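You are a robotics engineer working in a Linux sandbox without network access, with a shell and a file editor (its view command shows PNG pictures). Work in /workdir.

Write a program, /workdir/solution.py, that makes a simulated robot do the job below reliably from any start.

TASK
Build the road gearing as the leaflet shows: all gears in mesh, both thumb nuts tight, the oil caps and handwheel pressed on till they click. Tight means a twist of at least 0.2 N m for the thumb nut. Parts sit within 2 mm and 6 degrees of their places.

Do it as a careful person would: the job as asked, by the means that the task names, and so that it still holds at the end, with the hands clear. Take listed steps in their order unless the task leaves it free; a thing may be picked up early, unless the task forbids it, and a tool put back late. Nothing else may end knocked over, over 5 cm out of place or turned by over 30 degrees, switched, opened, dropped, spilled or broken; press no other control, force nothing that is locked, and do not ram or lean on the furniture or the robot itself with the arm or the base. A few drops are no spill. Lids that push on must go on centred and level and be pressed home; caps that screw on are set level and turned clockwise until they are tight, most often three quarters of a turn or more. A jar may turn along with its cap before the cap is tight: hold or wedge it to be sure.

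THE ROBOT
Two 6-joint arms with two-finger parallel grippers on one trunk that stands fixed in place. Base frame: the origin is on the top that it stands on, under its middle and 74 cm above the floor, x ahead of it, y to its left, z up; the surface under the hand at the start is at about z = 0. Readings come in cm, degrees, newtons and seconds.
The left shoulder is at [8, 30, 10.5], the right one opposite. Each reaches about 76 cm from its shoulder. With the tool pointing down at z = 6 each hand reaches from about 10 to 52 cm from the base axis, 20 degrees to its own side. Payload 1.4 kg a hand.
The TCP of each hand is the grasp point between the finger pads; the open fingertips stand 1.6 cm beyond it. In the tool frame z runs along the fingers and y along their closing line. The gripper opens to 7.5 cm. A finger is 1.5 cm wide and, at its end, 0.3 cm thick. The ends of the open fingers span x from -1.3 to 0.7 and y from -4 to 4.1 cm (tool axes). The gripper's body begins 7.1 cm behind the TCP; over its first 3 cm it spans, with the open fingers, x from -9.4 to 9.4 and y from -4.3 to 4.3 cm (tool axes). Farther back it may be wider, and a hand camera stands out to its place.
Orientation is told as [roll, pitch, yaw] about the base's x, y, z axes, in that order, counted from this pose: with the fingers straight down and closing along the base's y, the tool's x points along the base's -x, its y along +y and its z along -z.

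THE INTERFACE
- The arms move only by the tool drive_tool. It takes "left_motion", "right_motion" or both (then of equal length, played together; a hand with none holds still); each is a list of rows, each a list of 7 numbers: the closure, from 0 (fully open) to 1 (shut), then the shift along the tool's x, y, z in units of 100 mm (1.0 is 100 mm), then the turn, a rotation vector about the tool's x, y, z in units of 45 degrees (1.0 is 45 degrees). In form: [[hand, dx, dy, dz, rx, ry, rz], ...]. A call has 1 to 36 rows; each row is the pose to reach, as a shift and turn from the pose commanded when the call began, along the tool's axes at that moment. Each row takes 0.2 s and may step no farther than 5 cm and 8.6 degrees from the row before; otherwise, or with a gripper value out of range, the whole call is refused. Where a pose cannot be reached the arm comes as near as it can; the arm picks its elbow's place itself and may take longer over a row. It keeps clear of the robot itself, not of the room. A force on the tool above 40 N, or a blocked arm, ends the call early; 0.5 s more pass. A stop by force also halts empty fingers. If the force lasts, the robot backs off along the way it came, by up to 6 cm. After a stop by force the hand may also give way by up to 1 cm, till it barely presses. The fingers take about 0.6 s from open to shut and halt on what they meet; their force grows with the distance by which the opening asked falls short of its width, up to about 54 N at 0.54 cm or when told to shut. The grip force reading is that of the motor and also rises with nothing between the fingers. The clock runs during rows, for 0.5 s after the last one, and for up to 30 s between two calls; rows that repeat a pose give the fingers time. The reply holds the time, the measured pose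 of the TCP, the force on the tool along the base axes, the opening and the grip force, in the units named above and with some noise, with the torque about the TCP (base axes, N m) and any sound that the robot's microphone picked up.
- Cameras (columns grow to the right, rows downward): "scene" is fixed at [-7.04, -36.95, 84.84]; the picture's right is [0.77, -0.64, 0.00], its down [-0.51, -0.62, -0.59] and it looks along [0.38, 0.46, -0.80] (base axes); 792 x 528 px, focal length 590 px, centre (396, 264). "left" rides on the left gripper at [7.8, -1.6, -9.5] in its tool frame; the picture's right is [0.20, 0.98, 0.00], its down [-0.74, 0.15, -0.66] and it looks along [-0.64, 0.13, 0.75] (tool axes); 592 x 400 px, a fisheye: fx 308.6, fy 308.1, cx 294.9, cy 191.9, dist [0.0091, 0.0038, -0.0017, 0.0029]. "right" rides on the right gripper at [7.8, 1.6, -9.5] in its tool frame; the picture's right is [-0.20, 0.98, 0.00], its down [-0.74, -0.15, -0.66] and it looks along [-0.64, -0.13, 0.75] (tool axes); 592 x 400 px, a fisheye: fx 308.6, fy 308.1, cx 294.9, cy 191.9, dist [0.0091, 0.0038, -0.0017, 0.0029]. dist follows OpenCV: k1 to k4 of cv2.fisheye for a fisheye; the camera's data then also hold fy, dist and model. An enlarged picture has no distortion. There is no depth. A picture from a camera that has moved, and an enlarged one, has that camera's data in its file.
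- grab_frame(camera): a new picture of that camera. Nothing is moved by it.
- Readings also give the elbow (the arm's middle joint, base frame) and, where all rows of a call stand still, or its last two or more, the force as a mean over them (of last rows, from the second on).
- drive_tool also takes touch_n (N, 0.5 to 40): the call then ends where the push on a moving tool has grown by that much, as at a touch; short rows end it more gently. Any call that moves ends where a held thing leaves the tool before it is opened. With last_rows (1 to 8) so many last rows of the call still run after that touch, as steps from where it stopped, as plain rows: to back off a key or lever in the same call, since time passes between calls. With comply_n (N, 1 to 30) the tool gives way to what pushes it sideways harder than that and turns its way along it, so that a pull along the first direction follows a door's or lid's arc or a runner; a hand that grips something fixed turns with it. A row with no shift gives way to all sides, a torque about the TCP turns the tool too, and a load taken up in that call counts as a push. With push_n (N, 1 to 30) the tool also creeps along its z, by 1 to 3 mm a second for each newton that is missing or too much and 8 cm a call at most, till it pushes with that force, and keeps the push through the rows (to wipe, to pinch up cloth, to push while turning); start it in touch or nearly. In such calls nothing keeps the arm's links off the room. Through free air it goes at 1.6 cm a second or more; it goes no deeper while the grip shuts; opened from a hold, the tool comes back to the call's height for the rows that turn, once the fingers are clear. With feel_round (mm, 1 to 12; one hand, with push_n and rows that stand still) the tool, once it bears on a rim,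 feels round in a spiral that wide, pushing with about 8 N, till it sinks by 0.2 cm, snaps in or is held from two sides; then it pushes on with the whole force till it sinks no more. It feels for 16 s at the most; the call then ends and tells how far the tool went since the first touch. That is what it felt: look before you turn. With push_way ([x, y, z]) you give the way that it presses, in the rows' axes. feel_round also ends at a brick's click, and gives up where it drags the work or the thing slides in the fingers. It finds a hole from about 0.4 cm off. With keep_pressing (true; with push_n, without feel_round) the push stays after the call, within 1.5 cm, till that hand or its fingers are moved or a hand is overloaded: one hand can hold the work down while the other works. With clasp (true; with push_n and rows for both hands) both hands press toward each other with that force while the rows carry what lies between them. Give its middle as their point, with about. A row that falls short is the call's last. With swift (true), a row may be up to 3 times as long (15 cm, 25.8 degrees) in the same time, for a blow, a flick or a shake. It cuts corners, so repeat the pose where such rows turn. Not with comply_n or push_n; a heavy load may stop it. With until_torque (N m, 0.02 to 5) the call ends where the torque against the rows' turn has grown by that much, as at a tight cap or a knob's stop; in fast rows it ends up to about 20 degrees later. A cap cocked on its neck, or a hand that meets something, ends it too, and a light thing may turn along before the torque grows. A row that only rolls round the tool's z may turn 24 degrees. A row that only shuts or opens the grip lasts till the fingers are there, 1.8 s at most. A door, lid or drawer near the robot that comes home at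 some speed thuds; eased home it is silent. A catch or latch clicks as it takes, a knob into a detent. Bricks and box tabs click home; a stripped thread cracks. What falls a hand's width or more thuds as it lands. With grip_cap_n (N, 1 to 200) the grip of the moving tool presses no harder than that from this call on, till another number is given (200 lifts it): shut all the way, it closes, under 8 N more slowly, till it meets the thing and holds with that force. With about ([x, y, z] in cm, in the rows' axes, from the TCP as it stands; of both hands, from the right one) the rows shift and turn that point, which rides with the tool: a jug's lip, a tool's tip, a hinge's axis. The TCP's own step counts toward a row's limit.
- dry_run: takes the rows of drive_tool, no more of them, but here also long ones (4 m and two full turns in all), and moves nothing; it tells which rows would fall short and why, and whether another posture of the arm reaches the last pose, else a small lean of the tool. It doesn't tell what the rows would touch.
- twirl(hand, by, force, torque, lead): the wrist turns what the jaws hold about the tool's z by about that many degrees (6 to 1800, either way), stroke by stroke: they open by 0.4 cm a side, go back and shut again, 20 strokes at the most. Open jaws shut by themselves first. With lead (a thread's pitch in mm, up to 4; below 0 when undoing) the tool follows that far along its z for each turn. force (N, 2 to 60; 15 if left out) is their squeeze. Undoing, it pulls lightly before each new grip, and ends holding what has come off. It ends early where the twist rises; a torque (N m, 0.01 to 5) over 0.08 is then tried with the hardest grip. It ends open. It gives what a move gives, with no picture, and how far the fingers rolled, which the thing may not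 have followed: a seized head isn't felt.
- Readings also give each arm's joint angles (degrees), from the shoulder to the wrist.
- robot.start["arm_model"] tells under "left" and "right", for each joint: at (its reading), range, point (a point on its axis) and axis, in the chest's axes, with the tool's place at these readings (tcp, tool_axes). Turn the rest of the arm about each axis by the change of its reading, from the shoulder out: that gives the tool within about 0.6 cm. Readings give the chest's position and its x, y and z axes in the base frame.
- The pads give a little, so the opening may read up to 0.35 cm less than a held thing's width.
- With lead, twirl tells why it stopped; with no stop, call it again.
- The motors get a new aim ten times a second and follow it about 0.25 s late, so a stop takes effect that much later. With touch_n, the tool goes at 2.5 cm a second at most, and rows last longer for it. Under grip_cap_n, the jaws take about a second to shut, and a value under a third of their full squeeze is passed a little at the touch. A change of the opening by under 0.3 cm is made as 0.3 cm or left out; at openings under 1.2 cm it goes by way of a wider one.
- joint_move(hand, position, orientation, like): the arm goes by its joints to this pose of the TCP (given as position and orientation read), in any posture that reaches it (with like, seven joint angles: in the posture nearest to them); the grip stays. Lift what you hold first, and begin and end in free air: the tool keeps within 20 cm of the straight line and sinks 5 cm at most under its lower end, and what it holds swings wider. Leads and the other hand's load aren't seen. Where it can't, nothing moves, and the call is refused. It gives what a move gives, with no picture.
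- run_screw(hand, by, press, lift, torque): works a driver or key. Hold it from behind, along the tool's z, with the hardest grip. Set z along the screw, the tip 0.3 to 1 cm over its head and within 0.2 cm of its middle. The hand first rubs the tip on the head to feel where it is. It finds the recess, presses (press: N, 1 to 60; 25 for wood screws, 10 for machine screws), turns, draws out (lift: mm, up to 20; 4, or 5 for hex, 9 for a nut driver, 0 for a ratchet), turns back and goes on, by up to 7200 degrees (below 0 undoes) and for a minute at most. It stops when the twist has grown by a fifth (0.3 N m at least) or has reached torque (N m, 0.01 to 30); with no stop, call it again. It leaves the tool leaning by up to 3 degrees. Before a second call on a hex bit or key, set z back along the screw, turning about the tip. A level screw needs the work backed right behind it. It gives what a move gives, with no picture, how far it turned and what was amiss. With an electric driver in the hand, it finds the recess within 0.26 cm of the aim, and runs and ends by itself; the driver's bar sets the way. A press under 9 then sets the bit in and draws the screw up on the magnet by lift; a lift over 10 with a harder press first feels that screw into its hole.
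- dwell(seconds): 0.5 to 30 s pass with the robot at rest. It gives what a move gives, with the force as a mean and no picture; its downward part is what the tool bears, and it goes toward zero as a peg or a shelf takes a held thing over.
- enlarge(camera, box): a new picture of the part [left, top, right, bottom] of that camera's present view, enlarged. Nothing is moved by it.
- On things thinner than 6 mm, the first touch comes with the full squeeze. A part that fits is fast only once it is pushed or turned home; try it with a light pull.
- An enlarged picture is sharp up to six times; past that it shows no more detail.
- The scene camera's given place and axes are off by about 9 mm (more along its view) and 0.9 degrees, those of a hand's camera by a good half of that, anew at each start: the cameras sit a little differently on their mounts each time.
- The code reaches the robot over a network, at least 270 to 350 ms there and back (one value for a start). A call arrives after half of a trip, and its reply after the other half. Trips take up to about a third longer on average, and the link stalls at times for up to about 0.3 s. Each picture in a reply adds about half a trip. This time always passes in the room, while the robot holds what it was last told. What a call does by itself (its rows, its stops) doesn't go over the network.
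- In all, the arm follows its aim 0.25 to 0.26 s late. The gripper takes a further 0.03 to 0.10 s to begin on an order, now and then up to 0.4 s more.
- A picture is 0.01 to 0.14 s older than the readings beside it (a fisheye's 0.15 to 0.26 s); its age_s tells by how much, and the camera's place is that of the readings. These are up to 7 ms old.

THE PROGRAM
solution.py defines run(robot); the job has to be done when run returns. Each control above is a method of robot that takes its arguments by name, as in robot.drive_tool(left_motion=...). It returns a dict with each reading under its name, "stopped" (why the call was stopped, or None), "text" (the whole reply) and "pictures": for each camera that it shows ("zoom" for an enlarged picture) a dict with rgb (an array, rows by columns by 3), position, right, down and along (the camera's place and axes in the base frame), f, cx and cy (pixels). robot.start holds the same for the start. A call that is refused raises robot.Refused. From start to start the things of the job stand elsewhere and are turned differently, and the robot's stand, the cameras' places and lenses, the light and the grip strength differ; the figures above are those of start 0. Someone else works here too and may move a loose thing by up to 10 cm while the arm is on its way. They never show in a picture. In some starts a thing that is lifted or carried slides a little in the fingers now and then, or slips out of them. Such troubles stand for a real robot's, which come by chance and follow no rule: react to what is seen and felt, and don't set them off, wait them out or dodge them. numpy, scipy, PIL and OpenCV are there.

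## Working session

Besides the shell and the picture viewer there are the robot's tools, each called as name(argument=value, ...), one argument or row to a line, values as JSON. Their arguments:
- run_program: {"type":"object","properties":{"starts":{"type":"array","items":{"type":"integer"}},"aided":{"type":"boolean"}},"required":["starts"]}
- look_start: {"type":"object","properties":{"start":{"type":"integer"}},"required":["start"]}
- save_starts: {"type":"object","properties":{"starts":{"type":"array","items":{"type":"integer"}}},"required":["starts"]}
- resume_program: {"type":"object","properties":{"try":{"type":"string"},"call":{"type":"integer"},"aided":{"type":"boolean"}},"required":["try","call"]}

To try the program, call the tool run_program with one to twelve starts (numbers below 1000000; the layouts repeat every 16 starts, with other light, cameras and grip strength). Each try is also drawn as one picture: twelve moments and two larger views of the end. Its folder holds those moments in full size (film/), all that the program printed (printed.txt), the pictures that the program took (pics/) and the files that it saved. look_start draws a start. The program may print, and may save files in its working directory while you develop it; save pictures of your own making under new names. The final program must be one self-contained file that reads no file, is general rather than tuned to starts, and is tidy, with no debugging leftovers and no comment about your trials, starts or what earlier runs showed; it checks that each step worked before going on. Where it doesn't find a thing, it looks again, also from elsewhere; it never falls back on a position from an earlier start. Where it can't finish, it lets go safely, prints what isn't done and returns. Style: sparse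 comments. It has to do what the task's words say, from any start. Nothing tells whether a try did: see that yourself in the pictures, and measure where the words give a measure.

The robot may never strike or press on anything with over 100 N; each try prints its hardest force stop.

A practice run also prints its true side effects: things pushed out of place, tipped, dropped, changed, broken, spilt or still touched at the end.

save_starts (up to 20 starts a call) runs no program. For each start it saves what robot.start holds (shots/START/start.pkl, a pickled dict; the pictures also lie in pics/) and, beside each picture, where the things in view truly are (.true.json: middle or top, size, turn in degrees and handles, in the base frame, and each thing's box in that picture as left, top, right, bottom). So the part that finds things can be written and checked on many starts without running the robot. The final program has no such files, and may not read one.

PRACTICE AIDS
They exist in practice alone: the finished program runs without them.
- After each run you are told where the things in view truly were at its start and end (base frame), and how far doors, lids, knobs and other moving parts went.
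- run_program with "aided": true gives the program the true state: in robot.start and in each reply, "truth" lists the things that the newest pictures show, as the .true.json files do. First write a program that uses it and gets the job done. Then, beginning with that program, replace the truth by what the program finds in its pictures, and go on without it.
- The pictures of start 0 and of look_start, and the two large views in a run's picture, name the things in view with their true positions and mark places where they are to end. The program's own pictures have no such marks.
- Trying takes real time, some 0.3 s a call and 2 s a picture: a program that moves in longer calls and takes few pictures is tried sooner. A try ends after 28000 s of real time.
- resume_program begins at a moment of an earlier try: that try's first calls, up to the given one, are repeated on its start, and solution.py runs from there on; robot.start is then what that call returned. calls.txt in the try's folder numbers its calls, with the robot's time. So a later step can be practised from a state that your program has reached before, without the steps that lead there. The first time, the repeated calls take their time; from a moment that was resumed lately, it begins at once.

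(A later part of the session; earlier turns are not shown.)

run_program(
  starts=[325,326,327,328,329,330,331,332,333,334,335,340],
  aided=false,
)

```text
start 325: the program ran to its end; ended at 1866 s after 843 calls; force stops 0; side effects: none; picture: runs/057_start325/film.png
truly, at the start (base frame, cm): stub axle middle [34.5, -16.8, 3.7], turned -90.0 degrees; stub axle middle [34.5, -21.0, 3.7], turned -90.0 degrees; stub axle middle [34.5, -25.2, 3.7], turned -90.0 degrees; pinion shaft middle [22.7, -32.9, 4.1], turned 169.0 degrees; short spacer middle [44.9, -8.4, 0.5], turned 18.0 degrees; tall spacer middle [21.9, 25.6, 1.0], turned 52.0 degrees; double gear middle [30.5, 29.3, 1.6], turned 104.0 degrees; double gear middle [43.9, 14.5, 1.6], turned -77.0 degrees; final drive gear middle [46.3, 31.9, 1.1], turned 24.0 degrees; bearing bridge middle [36.5, 4.4, 1.9], turned -90.0 degrees; pillar middle [28.5, -17.5, 4.6], turned -90.0 degrees; pillar middle [28.5, -24.5, 4.6], turned -90.0 degrees; thumb nut middle [43.4, -39.2, 0.7], turned 67.0 degrees; thumb nut middle [5.3, -10.5, 0.7], turned 90.0 degrees; oil cap middle [18.4, 11.1, 0.9], turned -3.0 degrees; oil cap middle [15.8, -13.0, 0.9], turned 92.0 degrees
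truly, at the end (base frame, cm): double gear middle [25.4, 7.5, 5.2], turned 90.0 degrees; double gear middle [25.5, 2.4, 6.2], turned -115.0 degrees; final drive gear middle [25.5, -2.7, 6.7], turned -41.0 degrees; bearing bridge middle [25.5, 4.4, 8.5], turned -90.0 degrees; thumb nut middle [25.5, -8.2, 9.3], turned -112.0 degrees; thumb nut middle [25.5, 17.0, 9.3], turned -177.0 degrees; oil cap middle [25.5, 2.4, 9.7], turned 46.0 degrees; oil cap middle [25.5, -2.7, 9.7], turned 34.0 degrees; oil cap middle [25.5, 7.5, 9.7], turned -37.0 degrees; handwheel middle [25.5, 12.7, 10.1], turned 51.0 degrees; flywheel middle [26.5, 58.6, 6.1], turned 90.0 degrees; spoke middle [22.6, -65.0, 1.8], turned -90.0 degrees; spoke middle [19.0, -65.0, 1.8], turned -90.0 degrees; spoke middle [15.4, -65.0, 1.8], turned -90.0 degrees; spoke middle [11.8, -65.0, 1.8], turned -90.0 degrees; spoke middle [8.2, -65.0, 1.8], turned -90.0 degrees

start 326: the program ran to its end; ended at 2591 s after 1194 calls; force stops 0; side effects: none; picture: runs/057_start326/film.png
truly, at the start (base frame, cm): stub axle middle [34.5, -21.8, 3.7], turned -90.0 degrees; stub axle middle [34.5, -26.0, 3.7], turned -90.0 degrees; stub axle middle [34.5, -30.2, 3.7], turned -90.0 degrees; pinion shaft middle [11.6, -14.7, 1.3], turned 71.0 degrees; short spacer middle [43.5, 4.1, 0.5], turned -10.0 degrees; tall spacer middle [15.7, -10.2, 1.0], turned -113.0 degrees; double gear middle [20.1, 29.1, 1.6], turned 71.0 degrees; double gear middle [30.8, 33.4, 1.6], turned -10.0 degrees; final drive gear middle [42.4, 24.6, 1.1], turned -100.0 degrees; bearing bridge middle [34.5, 4.3, 1.6], turned 81.0 degrees; pillar middle [28.5, -22.5, 4.6], turned -90.0 degrees; pillar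 middle [28.5, -29.5, 4.6], turned -90.0 degrees; thumb nut middle [7.1, 7.0, 0.7], turned 60.0 degrees; thumb nut middle [45.9, -6.0, 0.7], turned -87.0 degrees; oil cap middle [34.9, -17.5, 0.9], turned -152.0 degrees; oil cap middle [53.5, -24.6, 0.9], turned -14.0 degrees
truly, at the end (base frame, cm): stub axle middle [25.5, -7.7, 5.3], turned -90.0 degrees; double gear middle [25.5, -2.6, 6.2], turned 62.0 degrees; double gear middle [25.5, 2.5, 5.2], turned -26.0 degrees; final drive gear middle [25.5, -7.7, 6.7], turned -91.0 degrees; bearing bridge middle [25.5, -0.6, 8.5], turned -90.0 degrees; pillar middle [25.5, -13.2, 5.2], turned 61.0 degrees; pillar middle [25.5, 12.0, 5.2], turned 60.0 degrees; thumb nut middle [25.5, -13.2, 9.3], turned -155.0 degrees; thumb nut middle [25.5, 12.0, 9.3], turned 6.0 degrees; oil cap middle [25.5, -2.6, 9.7], turned 17.0 degrees; oil cap middle [25.5, -7.7, 9.7], turned -175.0 degrees; handwheel middle [25.5, 7.7, 10.1], turned 34.0 degrees; flywheel middle [26.5, 53.6, 6.1], turned 90.0 degrees; end cap middle [39.5, 54.8, 4.4], turned 90.0 degrees; spoke middle [22.6, -70.0, 1.8], turned -90.0 degrees; spoke middle [19.0, -70.0, 1.8], turned -90.0 degrees
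Trying again, as the pinion shaft is not where it was.
Trying again, as the pinion shaft slipped out of the fingers.
Trying again, as the pinion shaft is not where it was.
Trying again, as the pinion shaft slipped out of the fingers.
Trying again, as the final drive gear slipped out of the fingers.
Trying again, as the thumb nut is not where it was.
Trying again, as the oil cap is not where it was.
Trying again, as the oil cap slipped out of the fingers.

start 327: the program ran to its end; ended at 1948 s after 930 calls; force stops 0; side effects: none; picture: runs/057_start327/film.png
truly, at the start (base frame, cm): stub axle middle [34.5, -11.8, 3.7], turned -90.0 degrees; stub axle middle [34.5, -16.0, 3.7], turned -90.0 degrees; stub axle middle [34.5, -20.2, 3.7], turned -90.0 degrees; pinion shaft middle [20.7, -29.1, 4.1], turned 114.0 degrees; short spacer middle [45.1, -1.6, 0.5], turned -45.0 degrees; tall spacer middle [27.4, 28.4, 1.0], turned 154.0 degrees; double gear middle [20.5, 40.9, 1.6], turned -89.0 degrees; double gear middle [31.3, 38.7, 1.6], turned -123.0 degrees; final drive gear middle [44.9, 30.2, 1.1], turned -80.0 degrees; bearing bridge middle [36.5, 9.4, 1.9], turned -90.0 degrees; pillar middle [28.5, -12.5, 4.6], turned -90.0 degrees; pillar middle [28.5, -19.5, 4.6], turned -90.0 degrees; thumb nut middle [46.1, 13.8, 0.7], turned 121.0 degrees; thumb nut middle [40.5, -0.7, 0.7], turned 80.0 degrees; oil cap middle [43.6, 7.2, 0.9], turned -26.0 degrees; oil cap middle [42.9, 0.0, 0.8], turned -24.0 degrees
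truly, at the end (base frame, cm): pinion shaft middle [25.5, 17.7, 6.2], turned -125.0 degrees; double gear middle [25.5, 7.4, 6.2], turned 140.0 degrees; double gear middle [25.5, 12.6, 5.2], turned 119.0 degrees; final drive gear middle [25.4, 2.3, 6.7], turned 158.0 degrees; bearing bridge middle [25.5, 9.4, 8.5], turned -90.0 degrees; pillar middle [25.5, 22.0, 5.2], turned -31.0 degrees; pillar middle [25.5, -3.2, 5.2], turned -15.0 degrees; thumb nut middle [25.5, 22.0, 9.3], turned 140.0 degrees; thumb nut middle [25.5, -3.2, 9.3], turned -138.0 degrees; oil cap middle [25.5, 7.4, 9.7], turned -150.0 degrees; oil cap middle [25.5, 12.5, 9.7], turned -171.0 degrees; oil cap middle [25.5, 2.3, 9.7], turned 35.0 degrees; handwheel middle [25.5, 17.7, 10.1], turned -117.0 degrees; flywheel middle [26.5, 63.6, 6.1], turned 90.0 degrees; spoke middle [22.6, -60.0, 1.8], turned -90.0 degrees; end cap middle [39.5, 64.8, 4.4], turned 90.0 degrees
Trying again, as the handwheel is not where it was.
Trying again, as the oil cap is not where it was.

start 328: the program ran to its end; ended at 1900 s after 890 calls; force stops 0; side effects: none; picture: runs/057_start328/film.png
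truly, at the start (base frame, cm): stub axle middle [34.5, -11.8, 3.7], turned -90.0 degrees; stub axle middle [34.5, -16.0, 3.7], turned -90.0 degrees; stub axle middle [34.5, -20.2, 3.7], turned -90.0 degrees; pinion shaft middle [9.0, 3.7, 4.1], turned 133.0 degrees; short spacer middle [52.0, -14.7, 0.5], turned 30.0 degrees; tall spacer middle [26.9, 35.5, 1.0], turned 177.0 degrees; double gear middle [7.8, 13.9, 1.6], turned 30.0 degrees; double gear middle [40.3, 44.6, 1.6], turned 87.0 degrees; final drive gear middle [38.8, 29.5, 1.1], turned 163.0 degrees; bearing bridge middle [36.5, 9.4, 1.9], turned -90.0 degrees; pillar middle [28.5, -12.5, 4.6], turned -90.0 degrees; pillar middle [28.5, -19.5, 4.6], turned -90.0 degrees; thumb nut middle [27.2, 30.3, 0.7], turned -69.0 degrees; thumb nut middle [47.6, -26.4, 0.7], turned 16.0 degrees; oil cap middle [33.4, -8.7, 0.9], turned -126.0 degrees; oil cap middle [43.1, -28.3, 0.9], turned -74.0 degrees
truly, at the end (base frame, cm): pinion shaft middle [25.5, 17.7, 6.2], turned -166.0 degrees; double gear middle [25.5, 7.4, 6.2], turned -82.0 degrees; double gear middle [25.5, 12.5, 5.2], turned -19.0 degrees; final drive gear middle [25.5, 2.3, 6.7], turned 48.0 degrees; bearing bridge middle [25.5, 9.4, 8.5], turned -90.0 degrees; pillar middle [25.5, 22.0, 5.2], turned -30.0 degrees; pillar middle [25.5, -3.2, 5.2], turned 60.0 degrees; thumb nut middle [25.5, 22.0, 9.3], turned -13.0 degrees; thumb nut middle [25.5, -3.2, 9.3], turned -131.0 degrees; oil cap middle [25.5, 2.3, 9.7], turned 43.0 degrees; oil cap middle [25.5, 12.5, 9.7], turned -41.0 degrees; oil cap middle [25.5, 7.4, 9.7], turned -150.0 degrees; handwheel middle [25.5, 17.7, 10.1], turned -15.0 degrees; flywheel middle [26.5, 63.6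, 6.1], turned 90.0 degrees; spoke middle [22.6, -60.0, 1.8], turned -90.0 degrees; spoke middle [19.0, -60.0, 1.8], turned -90.0 degrees
Trying again, as the stub axle slipped out of the fingers.
Trying again, as the short spacer is not where it was.
Trying again, as the short spacer is not where it was.
Trying again, as the tall spacer is not where it was.
Trying again, as the handwheel is not where it was.

start 329: the program ran to its end; ended at 1989 s after 931 calls; force stops 0; side effects: none; picture: runs/057_start329/film.png
truly, at the start (base frame, cm): stub axle middle [34.5, -21.8, 3.7], turned -90.0 degrees; stub axle middle [34.5, -26.0, 3.7], turned -90.0 degrees; stub axle middle [34.5, -30.2, 3.7], turned -90.0 degrees; pinion shaft middle [29.8, -42.8, 4.1], turned 137.0 degrees; short spacer middle [45.6, 24.8, 0.5], turned -69.0 degrees; tall spacer middle [45.9, 1.4, 1.0], turned -157.0 degrees; double gear middle [14.3, 20.7, 1.6], turned 107.0 degrees; double gear middle [23.4, 35.3, 1.6], turned -6.0 degrees; final drive gear middle [37.6, 21.6, 1.1], turned -118.0 degrees; bearing bridge middle [36.5, -0.6, 1.9], turned -90.0 degrees; pillar middle [28.5, -22.5, 4.6], turned -90.0 degrees; pillar middle [28.5, -29.5, 4.6], turned -90.0 degrees; thumb nut middle [44.8, -4.1, 0.7], turned -60.0 degrees; thumb nut middle [14.3, -4.1, 0.7], turned -71.0 degrees; oil cap middle [41.2, -10.7, 0.9], turned -170.0 degrees; oil cap middle [18.7, -12.5, 0.9], turned -4.0 degrees
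truly, at the end (base frame, cm): pinion shaft middle [25.5, 7.7, 6.2], turned -175.0 degrees; double gear middle [25.5, -2.6, 6.2], turned 165.0 degrees; double gear middle [25.5, 2.5, 5.2], turned -27.0 degrees; final drive gear middle [25.5, -7.7, 6.7], turned -110.0 degrees; bearing bridge middle [25.5, -0.6, 8.5], turned -90.0 degrees; pillar middle [25.5, -13.2, 5.2], turned 60.0 degrees; thumb nut middle [25.5, -13.2, 9.3], turned 106.0 degrees; thumb nut middle [25.5, 12.0, 9.3], turned -8.0 degrees; oil cap middle [25.5, -2.5, 9.7], turned -33.0 degrees; oil cap middle [25.5, 2.6, 9.7], turned -55.0 degrees; oil cap middle [25.5, -7.6, 9.7], turned 56.0 degrees; handwheel middle [25.5, 7.7, 10.1], turned 32.0 degrees; flywheel middle [26.5, 53.6, 6.1], turned 90.0 degrees; end cap middle [39.5, 54.8, 4.4], turned 90.0 degrees; spoke middle [22.6, -70.0, 1.8], turned -90.0 degrees; spoke middle [19.0, -70.0, 1.8], turned -90.0 degrees
Trying again, as the bearing bridge is not where it was.
Trying again, as the bearing bridge is not where it was.

start 330: the program ran to its end; ended at 1921 s after 888 calls; force stops 0; side effects: none; picture: runs/057_start330/film.png
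truly, at the start (base frame, cm): stub axle middle [34.5, -11.8, 3.7], turned -90.0 degrees; stub axle middle [34.5, -16.0, 3.7], turned -90.0 degrees; stub axle middle [34.5, -20.2, 3.7], turned -90.0 degrees; pinion shaft middle [11.3, 5.8, 4.1], turned -82.0 degrees; short spacer middle [42.9, 7.8, 0.5], turned 126.0 degrees; tall spacer middle [38.4, -8.1, 1.0], turned -52.0 degrees; double gear middle [34.3, 37.8, 1.6], turned 131.0 degrees; double gear middle [10.2, 15.2, 1.6], turned 111.0 degrees; final drive gear middle [44.2, 26.1, 1.1], turned -83.0 degrees; bearing bridge middle [44.9, 6.1, 1.2], turned -96.0 degrees; pillar middle [28.5, -12.5, 4.6], turned -90.0 degrees; pillar middle [28.5, -19.5, 4.6], turned -90.0 degrees; thumb nut middle [17.0, -3.3, 0.7], turned -110.0 degrees; thumb nut middle [54.2, -17.7, 0.7], turned -78.0 degrees; oil cap middle [13.2, -17.4, 0.9], turned 102.0 degrees; oil cap middle [34.1, -7.0, 0.9], turned -79.0 degrees
truly, at the end (base frame, cm): pinion shaft middle [25.5, 17.7, 6.2], turned -120.0 degrees; double gear middle [25.5, 12.6, 5.2], turned -13.0 degrees; double gear middle [25.5, 7.5, 6.2], turned -7.0 degrees; final drive gear middle [25.5, 2.4, 6.7], turned -61.0 degrees; bearing bridge middle [25.5, 9.4, 8.5], turned -90.0 degrees; pillar middle [25.5, 22.0, 5.2], turned -30.0 degrees; pillar middle [25.6, -3.2, 5.2], turned 60.0 degrees; thumb nut middle [25.5, 22.0, 9.3], turned 81.0 degrees; thumb nut middle [25.5, -3.2, 9.3], turned -1.0 degrees; oil cap middle [25.5, 7.5, 9.7], turned -36.0 degrees; oil cap middle [25.5, 12.6, 9.7], turned 169.0 degrees; oil cap middle [25.5, 2.4, 9.7], turned 33.0 degrees; handwheel middle [25.5, 17.7, 10.1], turned 16.0 degrees; flywheel middle [26.5, 63.6,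 6.1], turned 90.0 degrees; spoke middle [22.6, -60.0, 1.8], turned -90.0 degrees; end cap middle [39.5, 64.8, 4.4], turned 90.0 degrees
Trying again, as there is no way to take the bearing bridge.
Trying again, as the oil cap is not where it was.
Trying again, as the oil cap slipped out of the fingers.

start 331: the program ran to its end; ended at 1909 s after 856 calls; force stops 0; side effects: none; picture: runs/057_start331/film.png
truly, at the start (base frame, cm): stub axle middle [34.5, -21.8, 3.7], turned -90.0 degrees; stub axle middle [34.5, -26.0, 3.7], turned -90.0 degrees; stub axle middle [34.5, -30.2, 3.7], turned -90.0 degrees; pinion shaft middle [6.9, -9.7, 1.4], turned -165.0 degrees; short spacer middle [36.3, 19.2, 0.5], turned 66.0 degrees; tall spacer middle [41.0, 7.4, 1.0], turned -87.0 degrees; double gear middle [4.6, 12.9, 1.6], turned -138.0 degrees; double gear middle [42.1, 30.9, 1.6], turned 50.0 degrees; final drive gear middle [11.1, -4.8, 1.1], turned 121.0 degrees; bearing bridge middle [34.6, -3.4, 1.5], turned 96.0 degrees; pillar middle [28.5, -22.5, 4.6], turned -90.0 degrees; pillar middle [28.5, -29.5, 4.6], turned -90.0 degrees; thumb nut middle [15.7, -19.3, 0.7], turned 106.0 degrees; thumb nut middle [9.8, -13.5, 0.7], turned 106.0 degrees; oil cap middle [14.0, -32.7, 0.9], turned 132.0 degrees; oil cap middle [47.9, -23.7, 0.9], turned -91.0 degrees
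truly, at the end (base frame, cm): pinion shaft middle [25.5, 7.7, 6.2], turned 149.0 degrees; double gear middle [25.5, -2.6, 6.2], turned -95.0 degrees; double gear middle [25.5, 2.6, 5.2], turned 13.0 degrees; final drive gear middle [25.5, -7.7, 6.7], turned 41.0 degrees; bearing bridge middle [25.5, -0.6, 8.5], turned -90.0 degrees; pillar middle [25.5, -13.2, 5.2], turned 61.0 degrees; pillar middle [25.5, 12.1, 5.2], turned 60.0 degrees; thumb nut middle [25.5, -13.2, 9.3], turned 97.0 degrees; thumb nut middle [25.5, 12.0, 9.3], turned 173.0 degrees; oil cap middle [25.5, -7.7, 9.7], turned 37.0 degrees; oil cap middle [25.5, -2.6, 9.7], turned 33.0 degrees; oil cap middle [25.5, 2.6, 9.7], turned -37.0 degrees; handwheel middle [25.5, 7.7, 10.1], turned -41.0 degrees; flywheel middle [26.5, 53.6, 6.1], turned 90.0 degrees; spoke middle [22.6, -70.0, 1.8], turned -90.0 degrees; spoke middle [19.0, -70.0, 1.8], turned -90.0 degrees
Trying again, as the thumb nut is not where it was.

start 332: the program ran to its end; ended at 1800 s after 887 calls; force stops 0; side effects: none; picture: runs/057_start332/film.png
truly, at the start (base frame, cm): stub axle middle [34.5, -11.8, 3.7], turned -90.0 degrees; stub axle middle [34.5, -16.0, 3.7], turned -90.0 degrees; stub axle middle [34.5, -20.2, 3.7], turned -90.0 degrees; pinion shaft middle [34.3, -28.8, 4.1], turned 60.0 degrees; short spacer middle [31.7, 28.8, 0.5], turned 62.0 degrees; tall spacer middle [35.4, 38.6, 1.0], turned 11.0 degrees; double gear middle [20.1, 34.1, 1.6], turned -162.0 degrees; double gear middle [7.4, 13.8, 1.6], turned -140.0 degrees; final drive gear middle [41.7, 27.9, 1.1], turned 126.0 degrees; bearing bridge middle [41.0, 5.3, 0.7], turned 91.0 degrees; pillar middle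 [28.5, -12.5, 4.6], turned -90.0 degrees; pillar middle [28.5, -19.5, 4.6], turned -90.0 degrees; thumb nut middle [53.8, -16.2, 0.7], turned -89.0 degrees; thumb nut middle [10.4, -6.3, 0.7], turned -70.0 degrees; oil cap middle [40.5, -25.4, 0.9], turned 39.0 degrees; oil cap middle [49.8, -16.7, 0.9], turned -100.0 degrees
truly, at the end (base frame, cm): pinion shaft middle [25.5, 17.7, 6.2], turned -149.0 degrees; double gear middle [25.5, 12.5, 5.2], turned 77.0 degrees; double gear middle [25.5, 7.4, 6.2], turned 109.0 degrees; final drive gear middle [25.5, 2.3, 6.7], turned 121.0 degrees; bearing bridge middle [25.5, 9.4, 8.5], turned -90.0 degrees; pillar middle [25.5, 22.0, 5.2], turned -30.0 degrees; pillar middle [25.5, -3.2, 5.2], turned 61.0 degrees; thumb nut middle [25.5, -3.2, 9.3], turned 71.0 degrees; thumb nut middle [25.5, 22.0, 9.3], turned 17.0 degrees; oil cap middle [25.5, 12.5, 9.7], turned -44.0 degrees; oil cap middle [25.5, 2.3, 9.7], turned 56.0 degrees; oil cap middle [25.5, 7.4, 9.7], turned -77.0 degrees; handwheel middle [25.5, 17.7, 10.1], turned -31.0 degrees; flywheel middle [26.5, 63.6, 6.1], turned 90.0 degrees; spoke middle [22.6, -60.0, 1.8], turned -90.0 degrees; spoke middle [19.0, -60.0, 1.8], turned -90.0 degrees

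start 333: the program ran to its end; ended at 1838 s after 855 calls; force stops 0; side effects: none; picture: runs/057_start333/film.png
truly, at the start (base frame, cm): stub axle middle [34.5, -11.8, 3.7], turned -90.0 degrees; stub axle middle [34.5, -16.0, 3.7], turned -90.0 degrees; stub axle middle [34.5, -20.2, 3.7], turned -90.0 degrees; pinion shaft middle [30.1, -29.7, 4.1], turned -37.0 degrees; short spacer middle [41.3, 10.0, 0.5], turned 51.0 degrees; tall spacer middle [25.9, 32.3, 1.0], turned -5.0 degrees; double gear middle [23.7, 45.5, 1.6], turned -13.0 degrees; double gear middle [32.8, 35.1, 1.6], turned 170.0 degrees; final drive gear middle [43.9, 20.0, 1.1], turned -17.0 degrees; bearing bridge middle [36.5, 9.4, 1.9], turned -90.0 degrees; pillar middle [28.5, -12.5, 4.6], turned -90.0 degrees; pillar middle [28.5, -19.5, 4.6], turned -90.0 degrees; thumb nut middle [46.5, 5.1, 0.7], turned 152.0 degrees; thumb nut middle [17.0, -16.0, 0.7], turned 1.0 degrees; oil cap middle [18.3, -20.1, 0.8], turned 12.0 degrees; oil cap middle [16.1, -22.0, 0.9], turned -77.0 degrees
truly, at the end (base frame, cm): pinion shaft middle [25.5, 17.7, 6.2], turned 120.0 degrees; double gear middle [25.5, 7.4, 6.2], turned 92.0 degrees; double gear middle [25.6, 12.6, 5.2], turned 26.0 degrees; final drive gear middle [25.5, 2.3, 6.7], turned -39.0 degrees; bearing bridge middle [25.5, 9.4, 8.5], turned -90.0 degrees; pillar middle [25.5, 22.0, 5.2], turned -105.0 degrees; pillar middle [25.5, -3.2, 5.2], turned 61.0 degrees; thumb nut middle [25.5, 22.0, 9.3], turned 172.0 degrees; thumb nut middle [25.5, -3.2, 9.3], turned -154.0 degrees; oil cap middle [25.5, 12.5, 9.7], turned -101.0 degrees; oil cap middle [25.5, 2.3, 9.7], turned 12.0 degrees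; oil cap middle [25.5, 7.4, 9.7], turned -11.0 degrees; handwheel middle [25.5, 17.7, 10.1], turned -71.0 degrees; flywheel middle [26.5, 63.6, 6.1], turned 90.0 degrees; end cap middle [39.5, 64.8, 4.4], turned 90.0 degrees; spoke middle [22.6, -60.0, 1.8], turned -90.0 degrees

start 334: the program ran to its end; ended at 2487 s after 1205 calls; force stops 0; side effects: none; picture: runs/057_start334/film.png
truly, at the start (base frame, cm): stub axle middle [34.5, -21.8, 3.7], turned -90.0 degrees; stub axle middle [34.5, -26.0, 3.7], turned -90.0 degrees; stub axle middle [34.5, -30.2, 3.7], turned -90.0 degrees; pinion shaft middle [11.9, -3.2, 1.3], turned 76.0 degrees; short spacer middle [28.9, -18.7, 0.5], turned -123.0 degrees; tall spacer middle [43.4, -16.2, 1.0], turned -41.0 degrees; double gear middle [24.0, 25.0, 1.6], turned 39.0 degrees; double gear middle [14.5, 8.3, 1.6], turned 19.0 degrees; final drive gear middle [43.9, 9.6, 1.1], turned -92.0 degrees; bearing bridge middle [36.5, -0.6, 1.9], turned -90.0 degrees; pillar middle [28.5, -22.5, 4.6], turned -90.0 degrees; pillar middle [28.5, -29.5, 4.6], turned -90.0 degrees; thumb nut middle [43.7, 25.8, 0.7], turned 177.0 degrees; thumb nut middle [57.0, -24.7, 0.7], turned 164.0 degrees; oil cap middle [30.4, -37.6, 0.9], turned 157.0 degrees; oil cap middle [18.4, -32.3, 0.9], turned 13.0 degrees
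truly, at the end (base frame, cm): pinion shaft middle [25.5, 7.7, 6.2], turned -106.0 degrees; double gear middle [25.5, 2.6, 5.2], turned 32.0 degrees; double gear middle [25.5, -2.5, 6.2], turned -15.0 degrees; final drive gear middle [25.4, -7.6, 6.7], turned -98.0 degrees; bearing bridge middle [25.5, -0.6, 8.5], turned -90.0 degrees; pillar middle [25.5, 12.0, 5.2], turned 60.0 degrees; thumb nut middle [25.5, 12.0, 9.3], turned -176.0 degrees; thumb nut middle [25.5, -13.2, 9.3], turned -14.0 degrees; oil cap middle [25.5, 2.6, 9.7], turned 59.0 degrees; oil cap middle [25.5, -7.7, 9.7], turned 116.0 degrees; oil cap middle [25.5, -2.5, 9.7], turned 56.0 degrees; handwheel middle [25.5, 7.7, 10.1], turned 57.0 degrees; spoke middle [22.6, -70.0, 1.8], turned -90.0 degrees; spoke middle [19.0, -70.0, 1.8], turned -90.0 degrees; spoke middle [15.4, -70.0, 1.8], turned -90.0 degrees; spoke middle [11.8, -70.0, 1.8], turned -90.0 degrees
Trying again, as the short spacer is not where it was.
Trying again, as the thumb nut is not where it was.
Trying again, as the thumb nut slipped out of the fingers.
Trying again, as the oil cap slipped out of the fingers.
Trying again, as the oil cap slipped out of the fingers.

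start 335: the program ran to its end; ended at 2313 s after 1101 calls; force stops 0; side effects: none; picture: runs/057_start335/film.png
truly, at the start (base frame, cm): stub axle middle [34.5, -21.8, 3.7], turned -90.0 degrees; stub axle middle [34.5, -26.0, 3.7], turned -90.0 degrees; stub axle middle [34.5, -30.2, 3.7], turned -90.0 degrees; pinion shaft middle [30.6, -19.8, 3.0], turned -44.0 degrees; short spacer middle [42.4, 17.5, 0.5], turned 134.0 degrees; tall spacer middle [43.8, 2.7, 1.0], turned -146.0 degrees; double gear middle [2.5, 10.9, 1.6], turned 85.0 degrees; double gear middle [32.7, 24.5, 1.6], turned 157.0 degrees; final drive gear middle [43.5, 32.9, 1.1], turned 3.0 degrees; bearing bridge middle [33.6, 1.9, 1.4], turned 96.0 degrees; pillar middle [28.5, -22.5, 4.6], turned -90.0 degrees; pillar middle [28.5, -29.5, 4.6], turned -90.0 degrees; thumb nut middle [44.6, -12.1, 0.7], turned 76.0 degrees; thumb nut middle [4.3, -15.9, 0.7], turned 92.0 degrees; oil cap middle [16.3, -6.1, 0.9], turned 63.0 degrees; oil cap middle [13.9, -9.7, 0.9], turned -167.0 degrees
truly, at the end (base frame, cm): pinion shaft middle [25.5, 7.7, 6.2], turned 152.0 degrees; double gear middle [25.6, -2.5, 6.2], turned -164.0 degrees; double gear middle [25.5, 2.6, 5.2], turned 89.0 degrees; final drive gear middle [25.5, -7.7, 6.7], turned -72.0 degrees; bearing bridge middle [25.5, -0.6, 8.5], turned -90.0 degrees; pillar middle [25.5, -13.2, 5.2], turned 62.0 degrees; pillar middle [25.5, 12.0, 5.2], turned 60.0 degrees; thumb nut middle [25.5, 12.0, 9.3], turned -114.0 degrees; thumb nut middle [25.5, -13.2, 9.3], turned -25.0 degrees; oil cap middle [25.5, 2.6, 9.7], turned -38.0 degrees; oil cap middle [25.5, -2.5, 9.7], turned -168.0 degrees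; oil cap middle [25.5, -7.7, 9.7], turned 139.0 degrees; handwheel middle [25.5, 7.7, 10.1], turned 48.0 degrees; flywheel middle [26.5, 53.6, 6.1], turned 90.0 degrees; end cap middle [39.5, 54.8, 4.4], turned 90.0 degrees; spoke middle [22.6, -70.0, 1.8], turned -90.0 degrees
Trying again, as the pinion shaft is not where it was.
Trying again, as the oil cap has shifted too far in the fingers.
Trying again, as the fingers missed the oil cap.

start 340: the program ran to its end; ended at 1993 s after 948 calls; force stops 0; side effects: none; picture: runs/057_start340/film.png
truly, at the start (base frame, cm): stub axle middle [34.5, -21.8, 3.7], turned -90.0 degrees; stub axle middle [34.5, -26.0, 3.7], turned -90.0 degrees; stub axle middle [34.5, -30.2, 3.7], turned -90.0 degrees; pinion shaft middle [48.5, -37.0, 4.1], turned 177.0 degrees; short spacer middle [42.1, 11.5, 0.5], turned 158.0 degrees; tall spacer middle [23.6, -18.5, 1.0], turned -4.0 degrees; double gear middle [11.8, 16.5, 1.6], turned 51.0 degrees; double gear middle [33.7, 22.7, 1.6], turned 109.0 degrees; final drive gear middle [44.4, 19.5, 1.1], turned -100.0 degrees; bearing bridge middle [36.5, -0.6, 1.9], turned -90.0 degrees; pillar middle [28.5, -22.5, 4.6], turned -90.0 degrees; pillar middle [28.5, -29.5, 4.6], turned -90.0 degrees; thumb nut middle [13.2, -1.5, 0.7], turned -68.0 degrees; thumb nut middle [15.1, -22.1, 0.7], turned -16.0 degrees; oil cap middle [34.0, -17.1, 0.9], turned 3.0 degrees; oil cap middle [13.3, -29.6, 0.9], turned -10.0 degrees
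truly, at the end (base frame, cm): pinion shaft middle [25.5, 7.7, 6.2], turned -135.0 degrees; double gear middle [25.5, -2.5, 6.2], turned -70.0 degrees; double gear middle [25.5, 2.6, 5.2], turned 46.0 degrees; final drive gear middle [25.5, -7.6, 6.7], turned -112.0 degrees; bearing bridge middle [25.5, -0.6, 8.5], turned -90.0 degrees; pillar middle [25.5, -13.2, 5.2], turned 60.0 degrees; pillar middle [25.6, 12.0, 5.2], turned 60.0 degrees; thumb nut middle [25.5, 12.0, 9.3], turned 71.0 degrees; thumb nut middle [25.5, -13.2, 9.3], turned -45.0 degrees; oil cap middle [25.5, 2.6, 9.7], turned -45.0 degrees; oil cap middle [25.5, -7.6, 9.7], turned 164.0 degrees; oil cap middle [25.5, -2.5, 9.7], turned 54.0 degrees; handwheel middle [25.5, 7.7, 10.1], turned 56.0 degrees; flywheel middle [26.5, 53.6, 6.1], turned 90.0 degrees; spoke middle [22.6, -70.0, 1.8], turned -90.0 degrees; spoke middle [19.0, -70.0, 1.8], turned -90.0 degrees
The handwheel is in its place and has twice taken the full push, but no click was heard.
Trying again, as the oil cap is not in its place.
Trying again, as the oil cap is not where it was.
```

```bash
cd /workdir; ls runs/057_start340 runs/057_start340/film; cat runs/057_start340/printed.txt; grep -n -i -E "click" runs/057_start340/calls.txt | cut -c1-220 | head -20; head -3 runs/057_start340/calls.txt | cut -c1-300; grep -n -B32 -A14 "no click was heard" src/70_job.py src/60_hands.py | cut -d- -f2- | cut -c1-170
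```

```text
runs/057_start340:
calls.txt
film
film.png
pics
printed.txt
solution.py

runs/057_start340/film:
00_0s.png
01_32s.png
02_107s.png
03_168s.png
04_279s.png
05_431s.png
06_668s.png
07_830s.png
08_1032s.png
09_1272s.png
10_1659s.png
11_1993s.png
The handwheel is in its place and has twice taken the full push, but no click was heard.
Trying again, as the oil cap is not in its place.
Trying again, as the oil cap is not where it was.
1 3.9 s drive_tool
2 7.9 s drive_tool
3 12.0 s drive_tool
291-        poses = pose(R, apply(seat.T, seat.kind.height * EZ) - R @ FINGERTIP)
292-        for arm in self.arms:
293-            cost = reach_costs(arm, poses, self.solid(part), np.full(len(R), 0.5), (0.0, 2.5))
294-            for k in np.flatnonzero(cost < np.inf):
295-                q = arm.inverse(poses[k])
296-                strain = arm.strain(q, FINGERTIP, -30 * EZ)
297-                if arm.slack(q + strain) > 3 * DEG:
298-                    options.append((cost[k] + (norm(strain) + norm(A[k, 1:]) ** 2 / (8 * DEG)) / (8 * DEG), arm, poses[k]))
299-        if not options:
300-            raise Trouble(f'no hand can press on the {seat.kind.name}')
301-        cost, arm, T = min(options, key=lambda o: o[0])
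302-        log('PRESS', seat.kind.name, arm.name, cost, 't', self.robot.t)
303-        arm.opening = 3.0
304-        self.go(arm, arm.inverse(shifted(T, 2.5 * EZ)))
305-        self.sight(arm)
306-        arm.grip(0.5, 60)
307-        arm.approach(shifted(T, 0.5 * EZ), FINGERTIP, 0.08)
308-        arm.sink(shifted(T, -0.2 * EZ), 0.3, learn=0, rest=2)
309-        q, arm.clicked = arm.read_joints(arm.command), False
310-        for force in range(4, 37, 4):
311-            stopped = arm.lean(q, FINGERTIP, [force - 3, force - 2, force - 1, force, force, force])
312-            off = apply(arm.T, FINGERTIP) - apply(T, FINGERTIP)
313-            log('  lean', force, off, arm.get('contact_force'), arm.clicked)
314-            if stopped or arm.clicked or norm(off[:2]) > 0.5:
315-                break
316-        if not stopped:
317-            arm.lean(q, FINGERTIP, np.linspace(force, 0, 8))
318-        arm.move(shifted(T, 2.5 * EZ), learn=0)
319-        seat.presses += force == 36
320-        self.confirm(arm, seat, part)
321-        seat.done = arm.clicked or seat.presses == 2
322-        if seat.done and not arm.clicked:
src/70_job.py:323:            print(f'The {seat.kind.name} is in its place and has twice taken the full push, but no click was heard.')
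324-
325-    def recover(self, seat):
326-        """Gets the hands free and clear after a step that went wrong."""
327-        for arm in self.arms:
328-            with contextlib.suppress(Trouble, ValueError, self.robot.Refused):
329-                part, arm.load = arm.load, None
330-                if part:
331-                    arm.grip(0)
332-                    part.T = arm.T @ arm.hold
333-                if part and arm.gap > arm.held_gap - 0.5:
334-                    arm.load = part
335-                elif arm.opening == 0:
336-                    arm.grip(arm.gap + 1.2)
337-                self.rise(arm)
```

View /workdir/runs/057_start340/film.png

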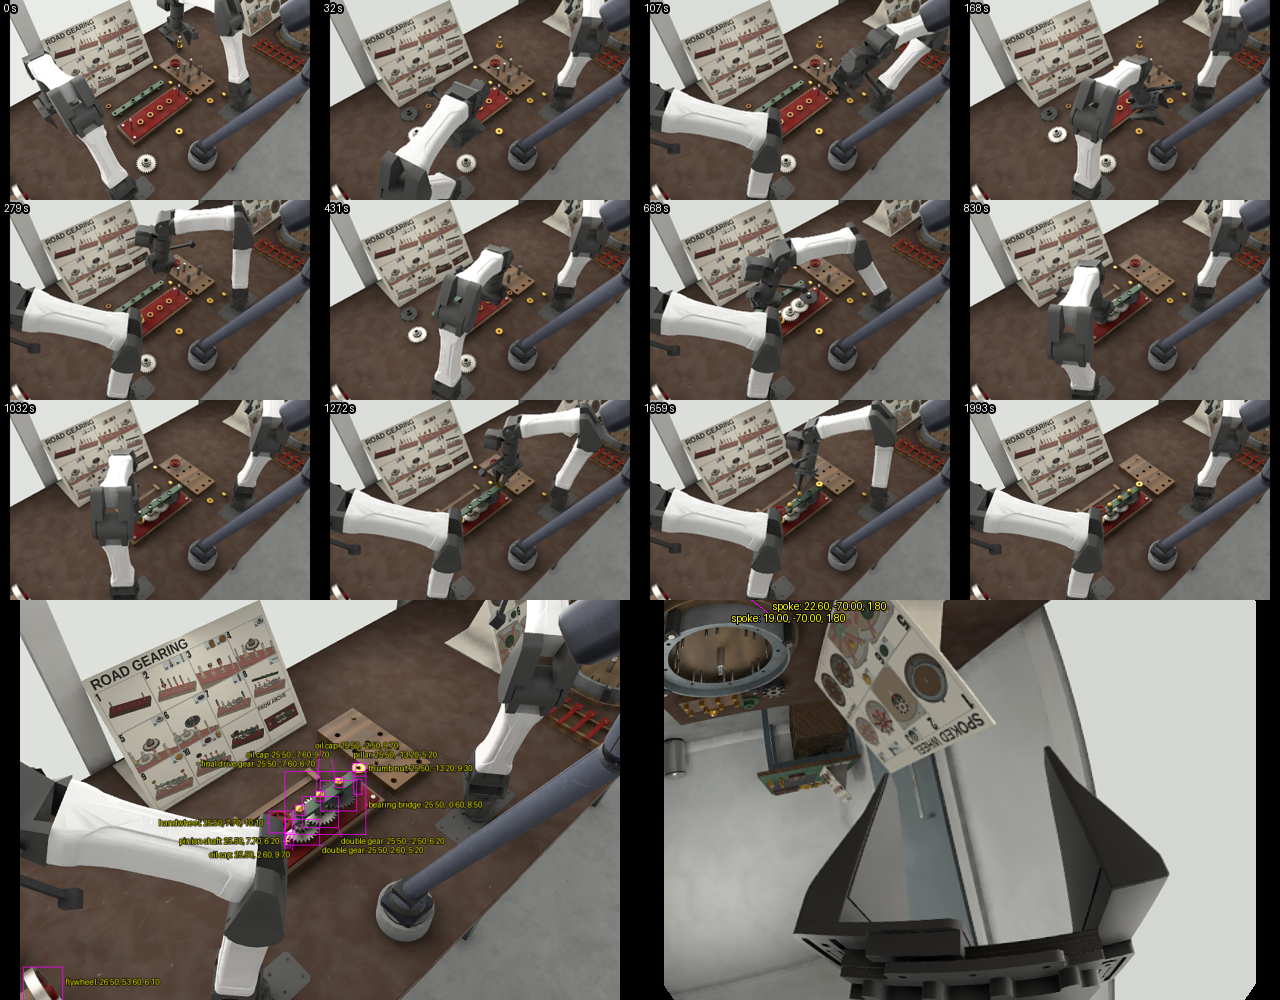

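View /workdir/runs/057_start326/film.png

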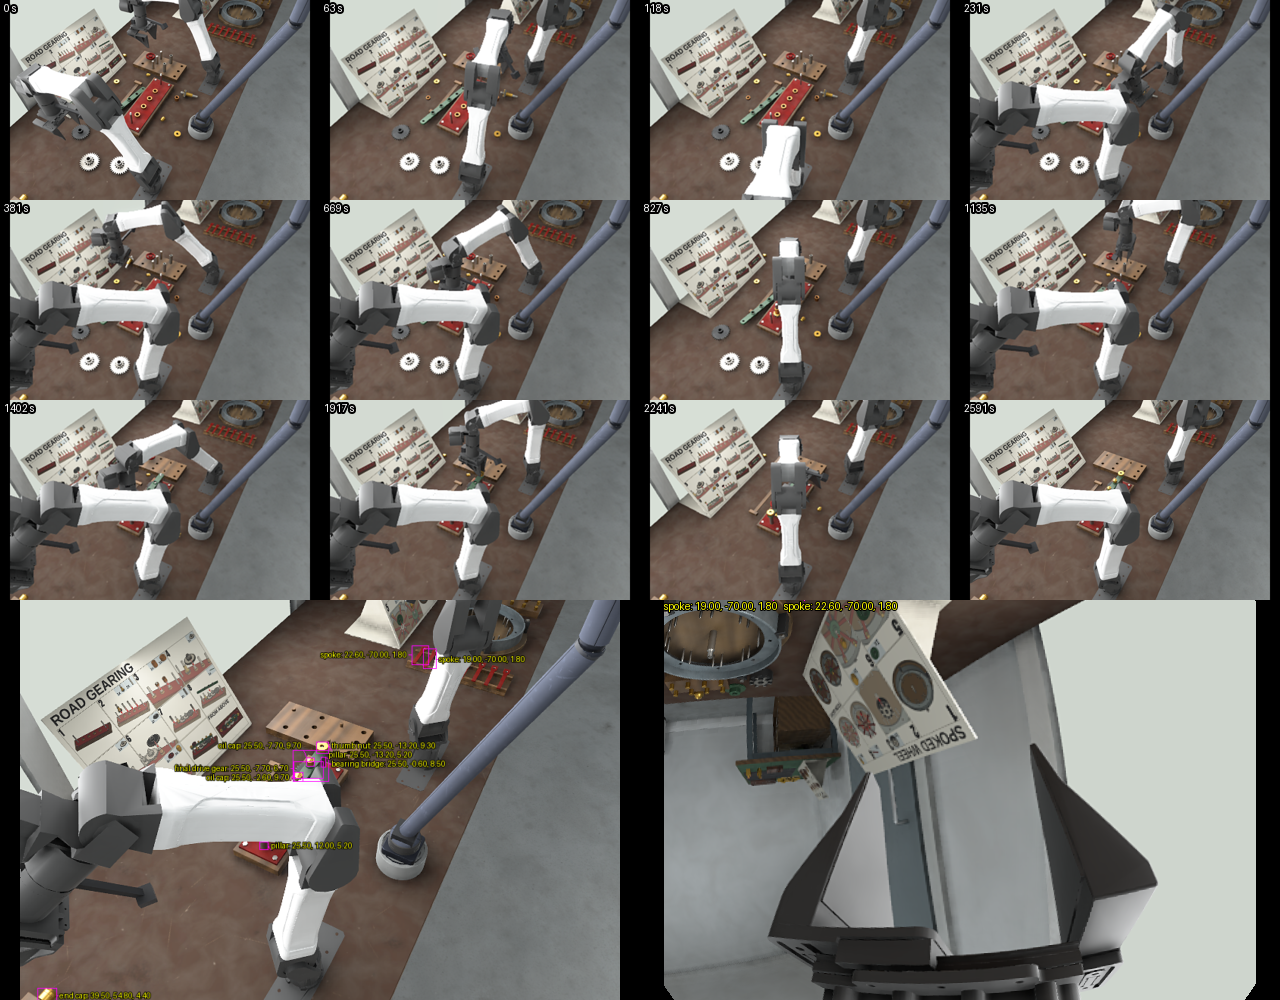

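```bash
cd /workdir && ls runs/057_start326/pics | grep png | tail -6; grep -n "clicked\|presses" src/*.py | cut -c1-170; sed -n 225,290p src/70_job.py
```

```text
979_zoom.png
982_zoom.png
985_zoom.png
992_right.png
993_zoom.png
996_right.png
src/50_arm.py:29:        self.clicked, self.shunned, self.caution, self.beside = False, [], CAUTION, Solid([])
src/50_arm.py:176:            self.clicked |= any(sound in str(self.reply.get('heard')) for sound in ('snap', 'click'))
src/55_plan.py:37:    presses: int = 0
src/70_job.py:115:        arm.clicked = False
src/70_job.py:132:        seat.done = arm.clicked and kind in (WHEEL, CAP)
src/70_job.py:309:        q, arm.clicked = arm.read_joints(arm.command), False
src/70_job.py:313:            log('  lean', force, off, arm.get('contact_force'), arm.clicked)
src/70_job.py:314:            if stopped or arm.clicked or norm(off[:2]) > 0.5:
src/70_job.py:319:        seat.presses += force == 36
src/70_job.py:321:        seat.done = arm.clicked or seat.presses == 2
src/70_job.py:322:        if seat.done and not arm.clicked:
            arm.trace(about_seat(seat, G, np.linspace(-by, 0, 100), np.full(100, seat.entry + 0.8)), pace=2)
        return risen < 0.3

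    def screw(self, seat):
        """Runs a nut down its stud stroke by stroke, and tightens it."""
        part, grasps, options = seat.part, grasps_of(NUT), []
        for arm, k in itertools.product(self.arms, np.flatnonzero((np.abs(grasps.pitch) <= 24) & (grasps.cost == 0))):
            with contextlib.suppress(Trouble):
                start, end = self.stroke(arm, seat, grasps.G[k], (0.0, 0.7, 3.5))
                options.append((start - end - abs(grasps.pitch[k]) * 2 * DEG, arm, grasps.G[k], start, end))
        if not options:
            raise Trouble('no hand can turn the thumb nut')
        _, arm, G, start, end = max(options, key=lambda o: o[0])
        log('SCREW', arm.name, (start - end) / DEG, 'slant', np.arccos(min(-G[2, 2], 1)) / DEG, 't', self.robot.t)
        arm.opening = 3.7
        self.go(arm, arm.inverse(about_seat(seat, G, (start + end) / 2, part.T[2, 3] + 2.8)))
        self.sight(arm)
        z, middle, tight = part.T[2, 3], (start + end) / 2, False

        def swing(to, pace=2, sunk=0.0, **options):
            """Turns the tool about the stud. Gives why it stopped, if it did, and the turn that it has then."""
            def turn():
                return middle + wrap(heading((arm.T @ inv(G))[:3, 0]) - middle)
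            return arm.trace(about_seat(seat, G, np.linspace(turn(), to, 100), np.full(100, z - sunk)), pace, **options), turn()
        arm.move(about_seat(seat, G, middle, z), pace=1.0, touch_n=8)
        for _ in range(int(12 * 2 * np.pi / (start - end))):
            swing(start)
            arm.grip(0, 30)
            if abs(arm.gap - NUT.width(1)) > 0.4:
                break
            stopped, turn = swing(end, sunk=0.15, learn=0, until_torque=0.15, rest=2)
            z = max(z - THREAD_LEAD * (start - turn) / (2 * np.pi), 8.6)
            log('  stroke', (start - turn) / DEG, z, (arm.T @ inv(G))[:3, 3] - [0, seat.y, 0], 'F', arm.get('contact_force'), 'M', arm.get('moment'))
            arm.grip(3.7)
            if stopped:
                swing(middle + 15 * DEG)
                tight = self.tighten(arm, about_seat(seat, G, middle + 15 * DEG, z), seat)
            if tight:
                break
        arm.grip(3.7)
        arm.lift(3.0)
        part.T = pose(p=[0, seat.y, z])
        self.confirm(arm, seat, part)
        seat.done = tight and part.T[2, 3] < 8.85

    def tighten(self, arm, T, seat):
        """Twists a nut with the hardest grip from the tool pose T on. True if it takes the torque of a tight one."""
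        def swing(a, b, **options):
            arm.trace(turned(T, seat.y * EY, EZ, -np.linspace(a, b, 30) * DEG), 0.3, learn=0, **options)
        arm.grip(0, 200)
        peak = 0.0
        for turn in range(4, 36, 4):
            swing(turn - 4, turn, rest=3)
            peak = max(peak, arm.get('moment')[2])
            log('  tighten', arm.get('moment'), arm.get('finger_force'))
            if peak > TIGHT + 0.07:
                break
        swing(turn, turn - 2)
        arm.grip(3.7)
        return peak > TIGHT

    def press(self, seat):
        """Pushes a part home with the fingertips, harder and harder till it clicks."""
        part, options = seat.part, []
        A = grid(around(24), np.arange(-12, 13, 6) * DEG, np.array([-8, 0, 8]) * DEG)
        R = spin(EZ, A[:, 0]) @ spin(EY, A[:, 1]) @ spin(EX, A[:, 2]) @ DOWN
```

```bash
cd /workdir && grep -l "no click" runs/*/printed.txt | head; grep -h -i "handwheel" runs/0[34]*/printed.txt | grep -i -E "press|confirm" | head -8 | cut -c1-200
```

```text
runs/046_start279/printed.txt
runs/057_start340/printed.txt
```

```bash
cd /workdir && sed -n 100,135p src/70_job.py; sed -n 165,182p src/50_arm.py; ls runs/057_start326/pics | grep png | sort -n | tail -8 | tr '\n' ' '; echo; ls runs/057_start340/pics | grep png | sort -n | tail -8 | tr '\n' ' '; cat runs/046_start279/printed.txt | tail -5
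```

```text
        self.forget(doubles[-1])
        self.last_seen[kind] = self.last_seen[RIVAL[kind]]
        raise Trouble(f'the {kind.name} cannot be told from the {RIVAL[kind].name}')

    def insert(self, plan):
        """Puts the load into its seat."""
        arm, part, seat, like = plan.arm, plan.part, plan.seat, plan.place
        kind, up = seat.kind, seat.entry - seat.z
        points = [[0, y, 0] for y in STUD_Y] if kind is BRIDGE else [[0, 0, 0]]
        mate = (12 * (-np.pi / 2 - self.tooth) - np.pi) / 28 + np.pi / 2 if kind in (DOUBLE, FINAL) else None
        if kind is NUT:
            G = inv(seat.T) @ like
            start, end = self.stroke(arm, seat, G, (0.0, up + 1.5))
            like = about_seat(seat, G, start, seat.z)
        self.go(arm, arm.inverse(shifted(like, (up + 1.5) * EZ)))
        arm.clicked = False
        for attempt in range(10 if slanted(like) else 5):
            self.sight(arm)
            made_out = self.study_hold(arm)
            T = self.aimed(arm, seat.T, like, mate)
            if not made_out or arm.hold[2, 2] > 0.5 or not room(arm, arm.inverse(T)[None], self.solid(), arm.gap)[0] > -0.35:
                raise Trouble(f'the {kind.name} has shifted too far in the fingers')
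            if attempt > 1 and (slanted(like) or kind is BRIDGE):
                T = shifted(T, (0.12 if kind is BRIDGE else 0.06) * attempt ** 0.5 * ring(2.4 * attempt))
            if self.line_up(arm, shifted(T, (up + 0.35) * EZ), apply(arm.hold, points)):
                if self.start_thread(arm, seat, T, start - end, attempt) if kind is NUT else self.engage(arm, seat, T, attempt):
                    break
            arm.move(shifted(T, max(up + 0.9, (arm.T - T)[2, 3] + 0.5) * EZ), pace=1.0, learn=0)
        else:
            raise Trouble(f'the {kind.name} does not go on')
        self.let_go(arm, seat.T @ pose(spin(EZ, heading((arm.T @ arm.hold)[:3, 0]))), up + 1.5)
        self.confirm(arm, seat, part)
        seat.done = arm.clicked and kind in (WHEEL, CAP)

    def engage(self, arm, seat, T, attempt):
        """Lowers the load into its seat, wiggling it where it catches. True if it got there."""
                for s in (steps[:wide[0]] if len(wide) else steps)]

    def drive(self, poses, **options):
        """Plays poses (as the robot reads them), one a row. Returns why it stopped, or None."""
        poses = list(poses)
        if self.squeeze is not None:
            options['grip_cap_n'] = self.squeeze
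        while poses:
            rows = self.rows(poses[:36])
            self.reply = self.robot.drive_tool(**{f'{self.name}_motion': rows}, **options)
            self.command, poses = poses[len(rows) - 1], poses[len(rows):]
            self.clicked |= any(sound in str(self.reply.get('heard')) for sound in ('snap', 'click'))
            stopped = self.reply['stopped'] or (UNREACHED if UNREACHED in self.reply['text'] else None)
            if stopped:
                log('  stopped:', stopped[:150], self.get('contact_force'))
                self.command = self.reading()
            if stopped == UNREACHED:
                self.caution = min(self.caution + 0.4, 2.0)
1231_right.png 1236_right.png 1240_zoom.png 1245_right.png 1246_zoom.png 1248_right.png 1262_right.png 1263_zoom.png 
982_zoom.png 985_right.png 989_zoom.png 994_right.png 995_zoom.png 997_right.png 1011_right.png 1012_zoom.png The handwheel is in its place and has twice taken the full push, but no click was heard.
```

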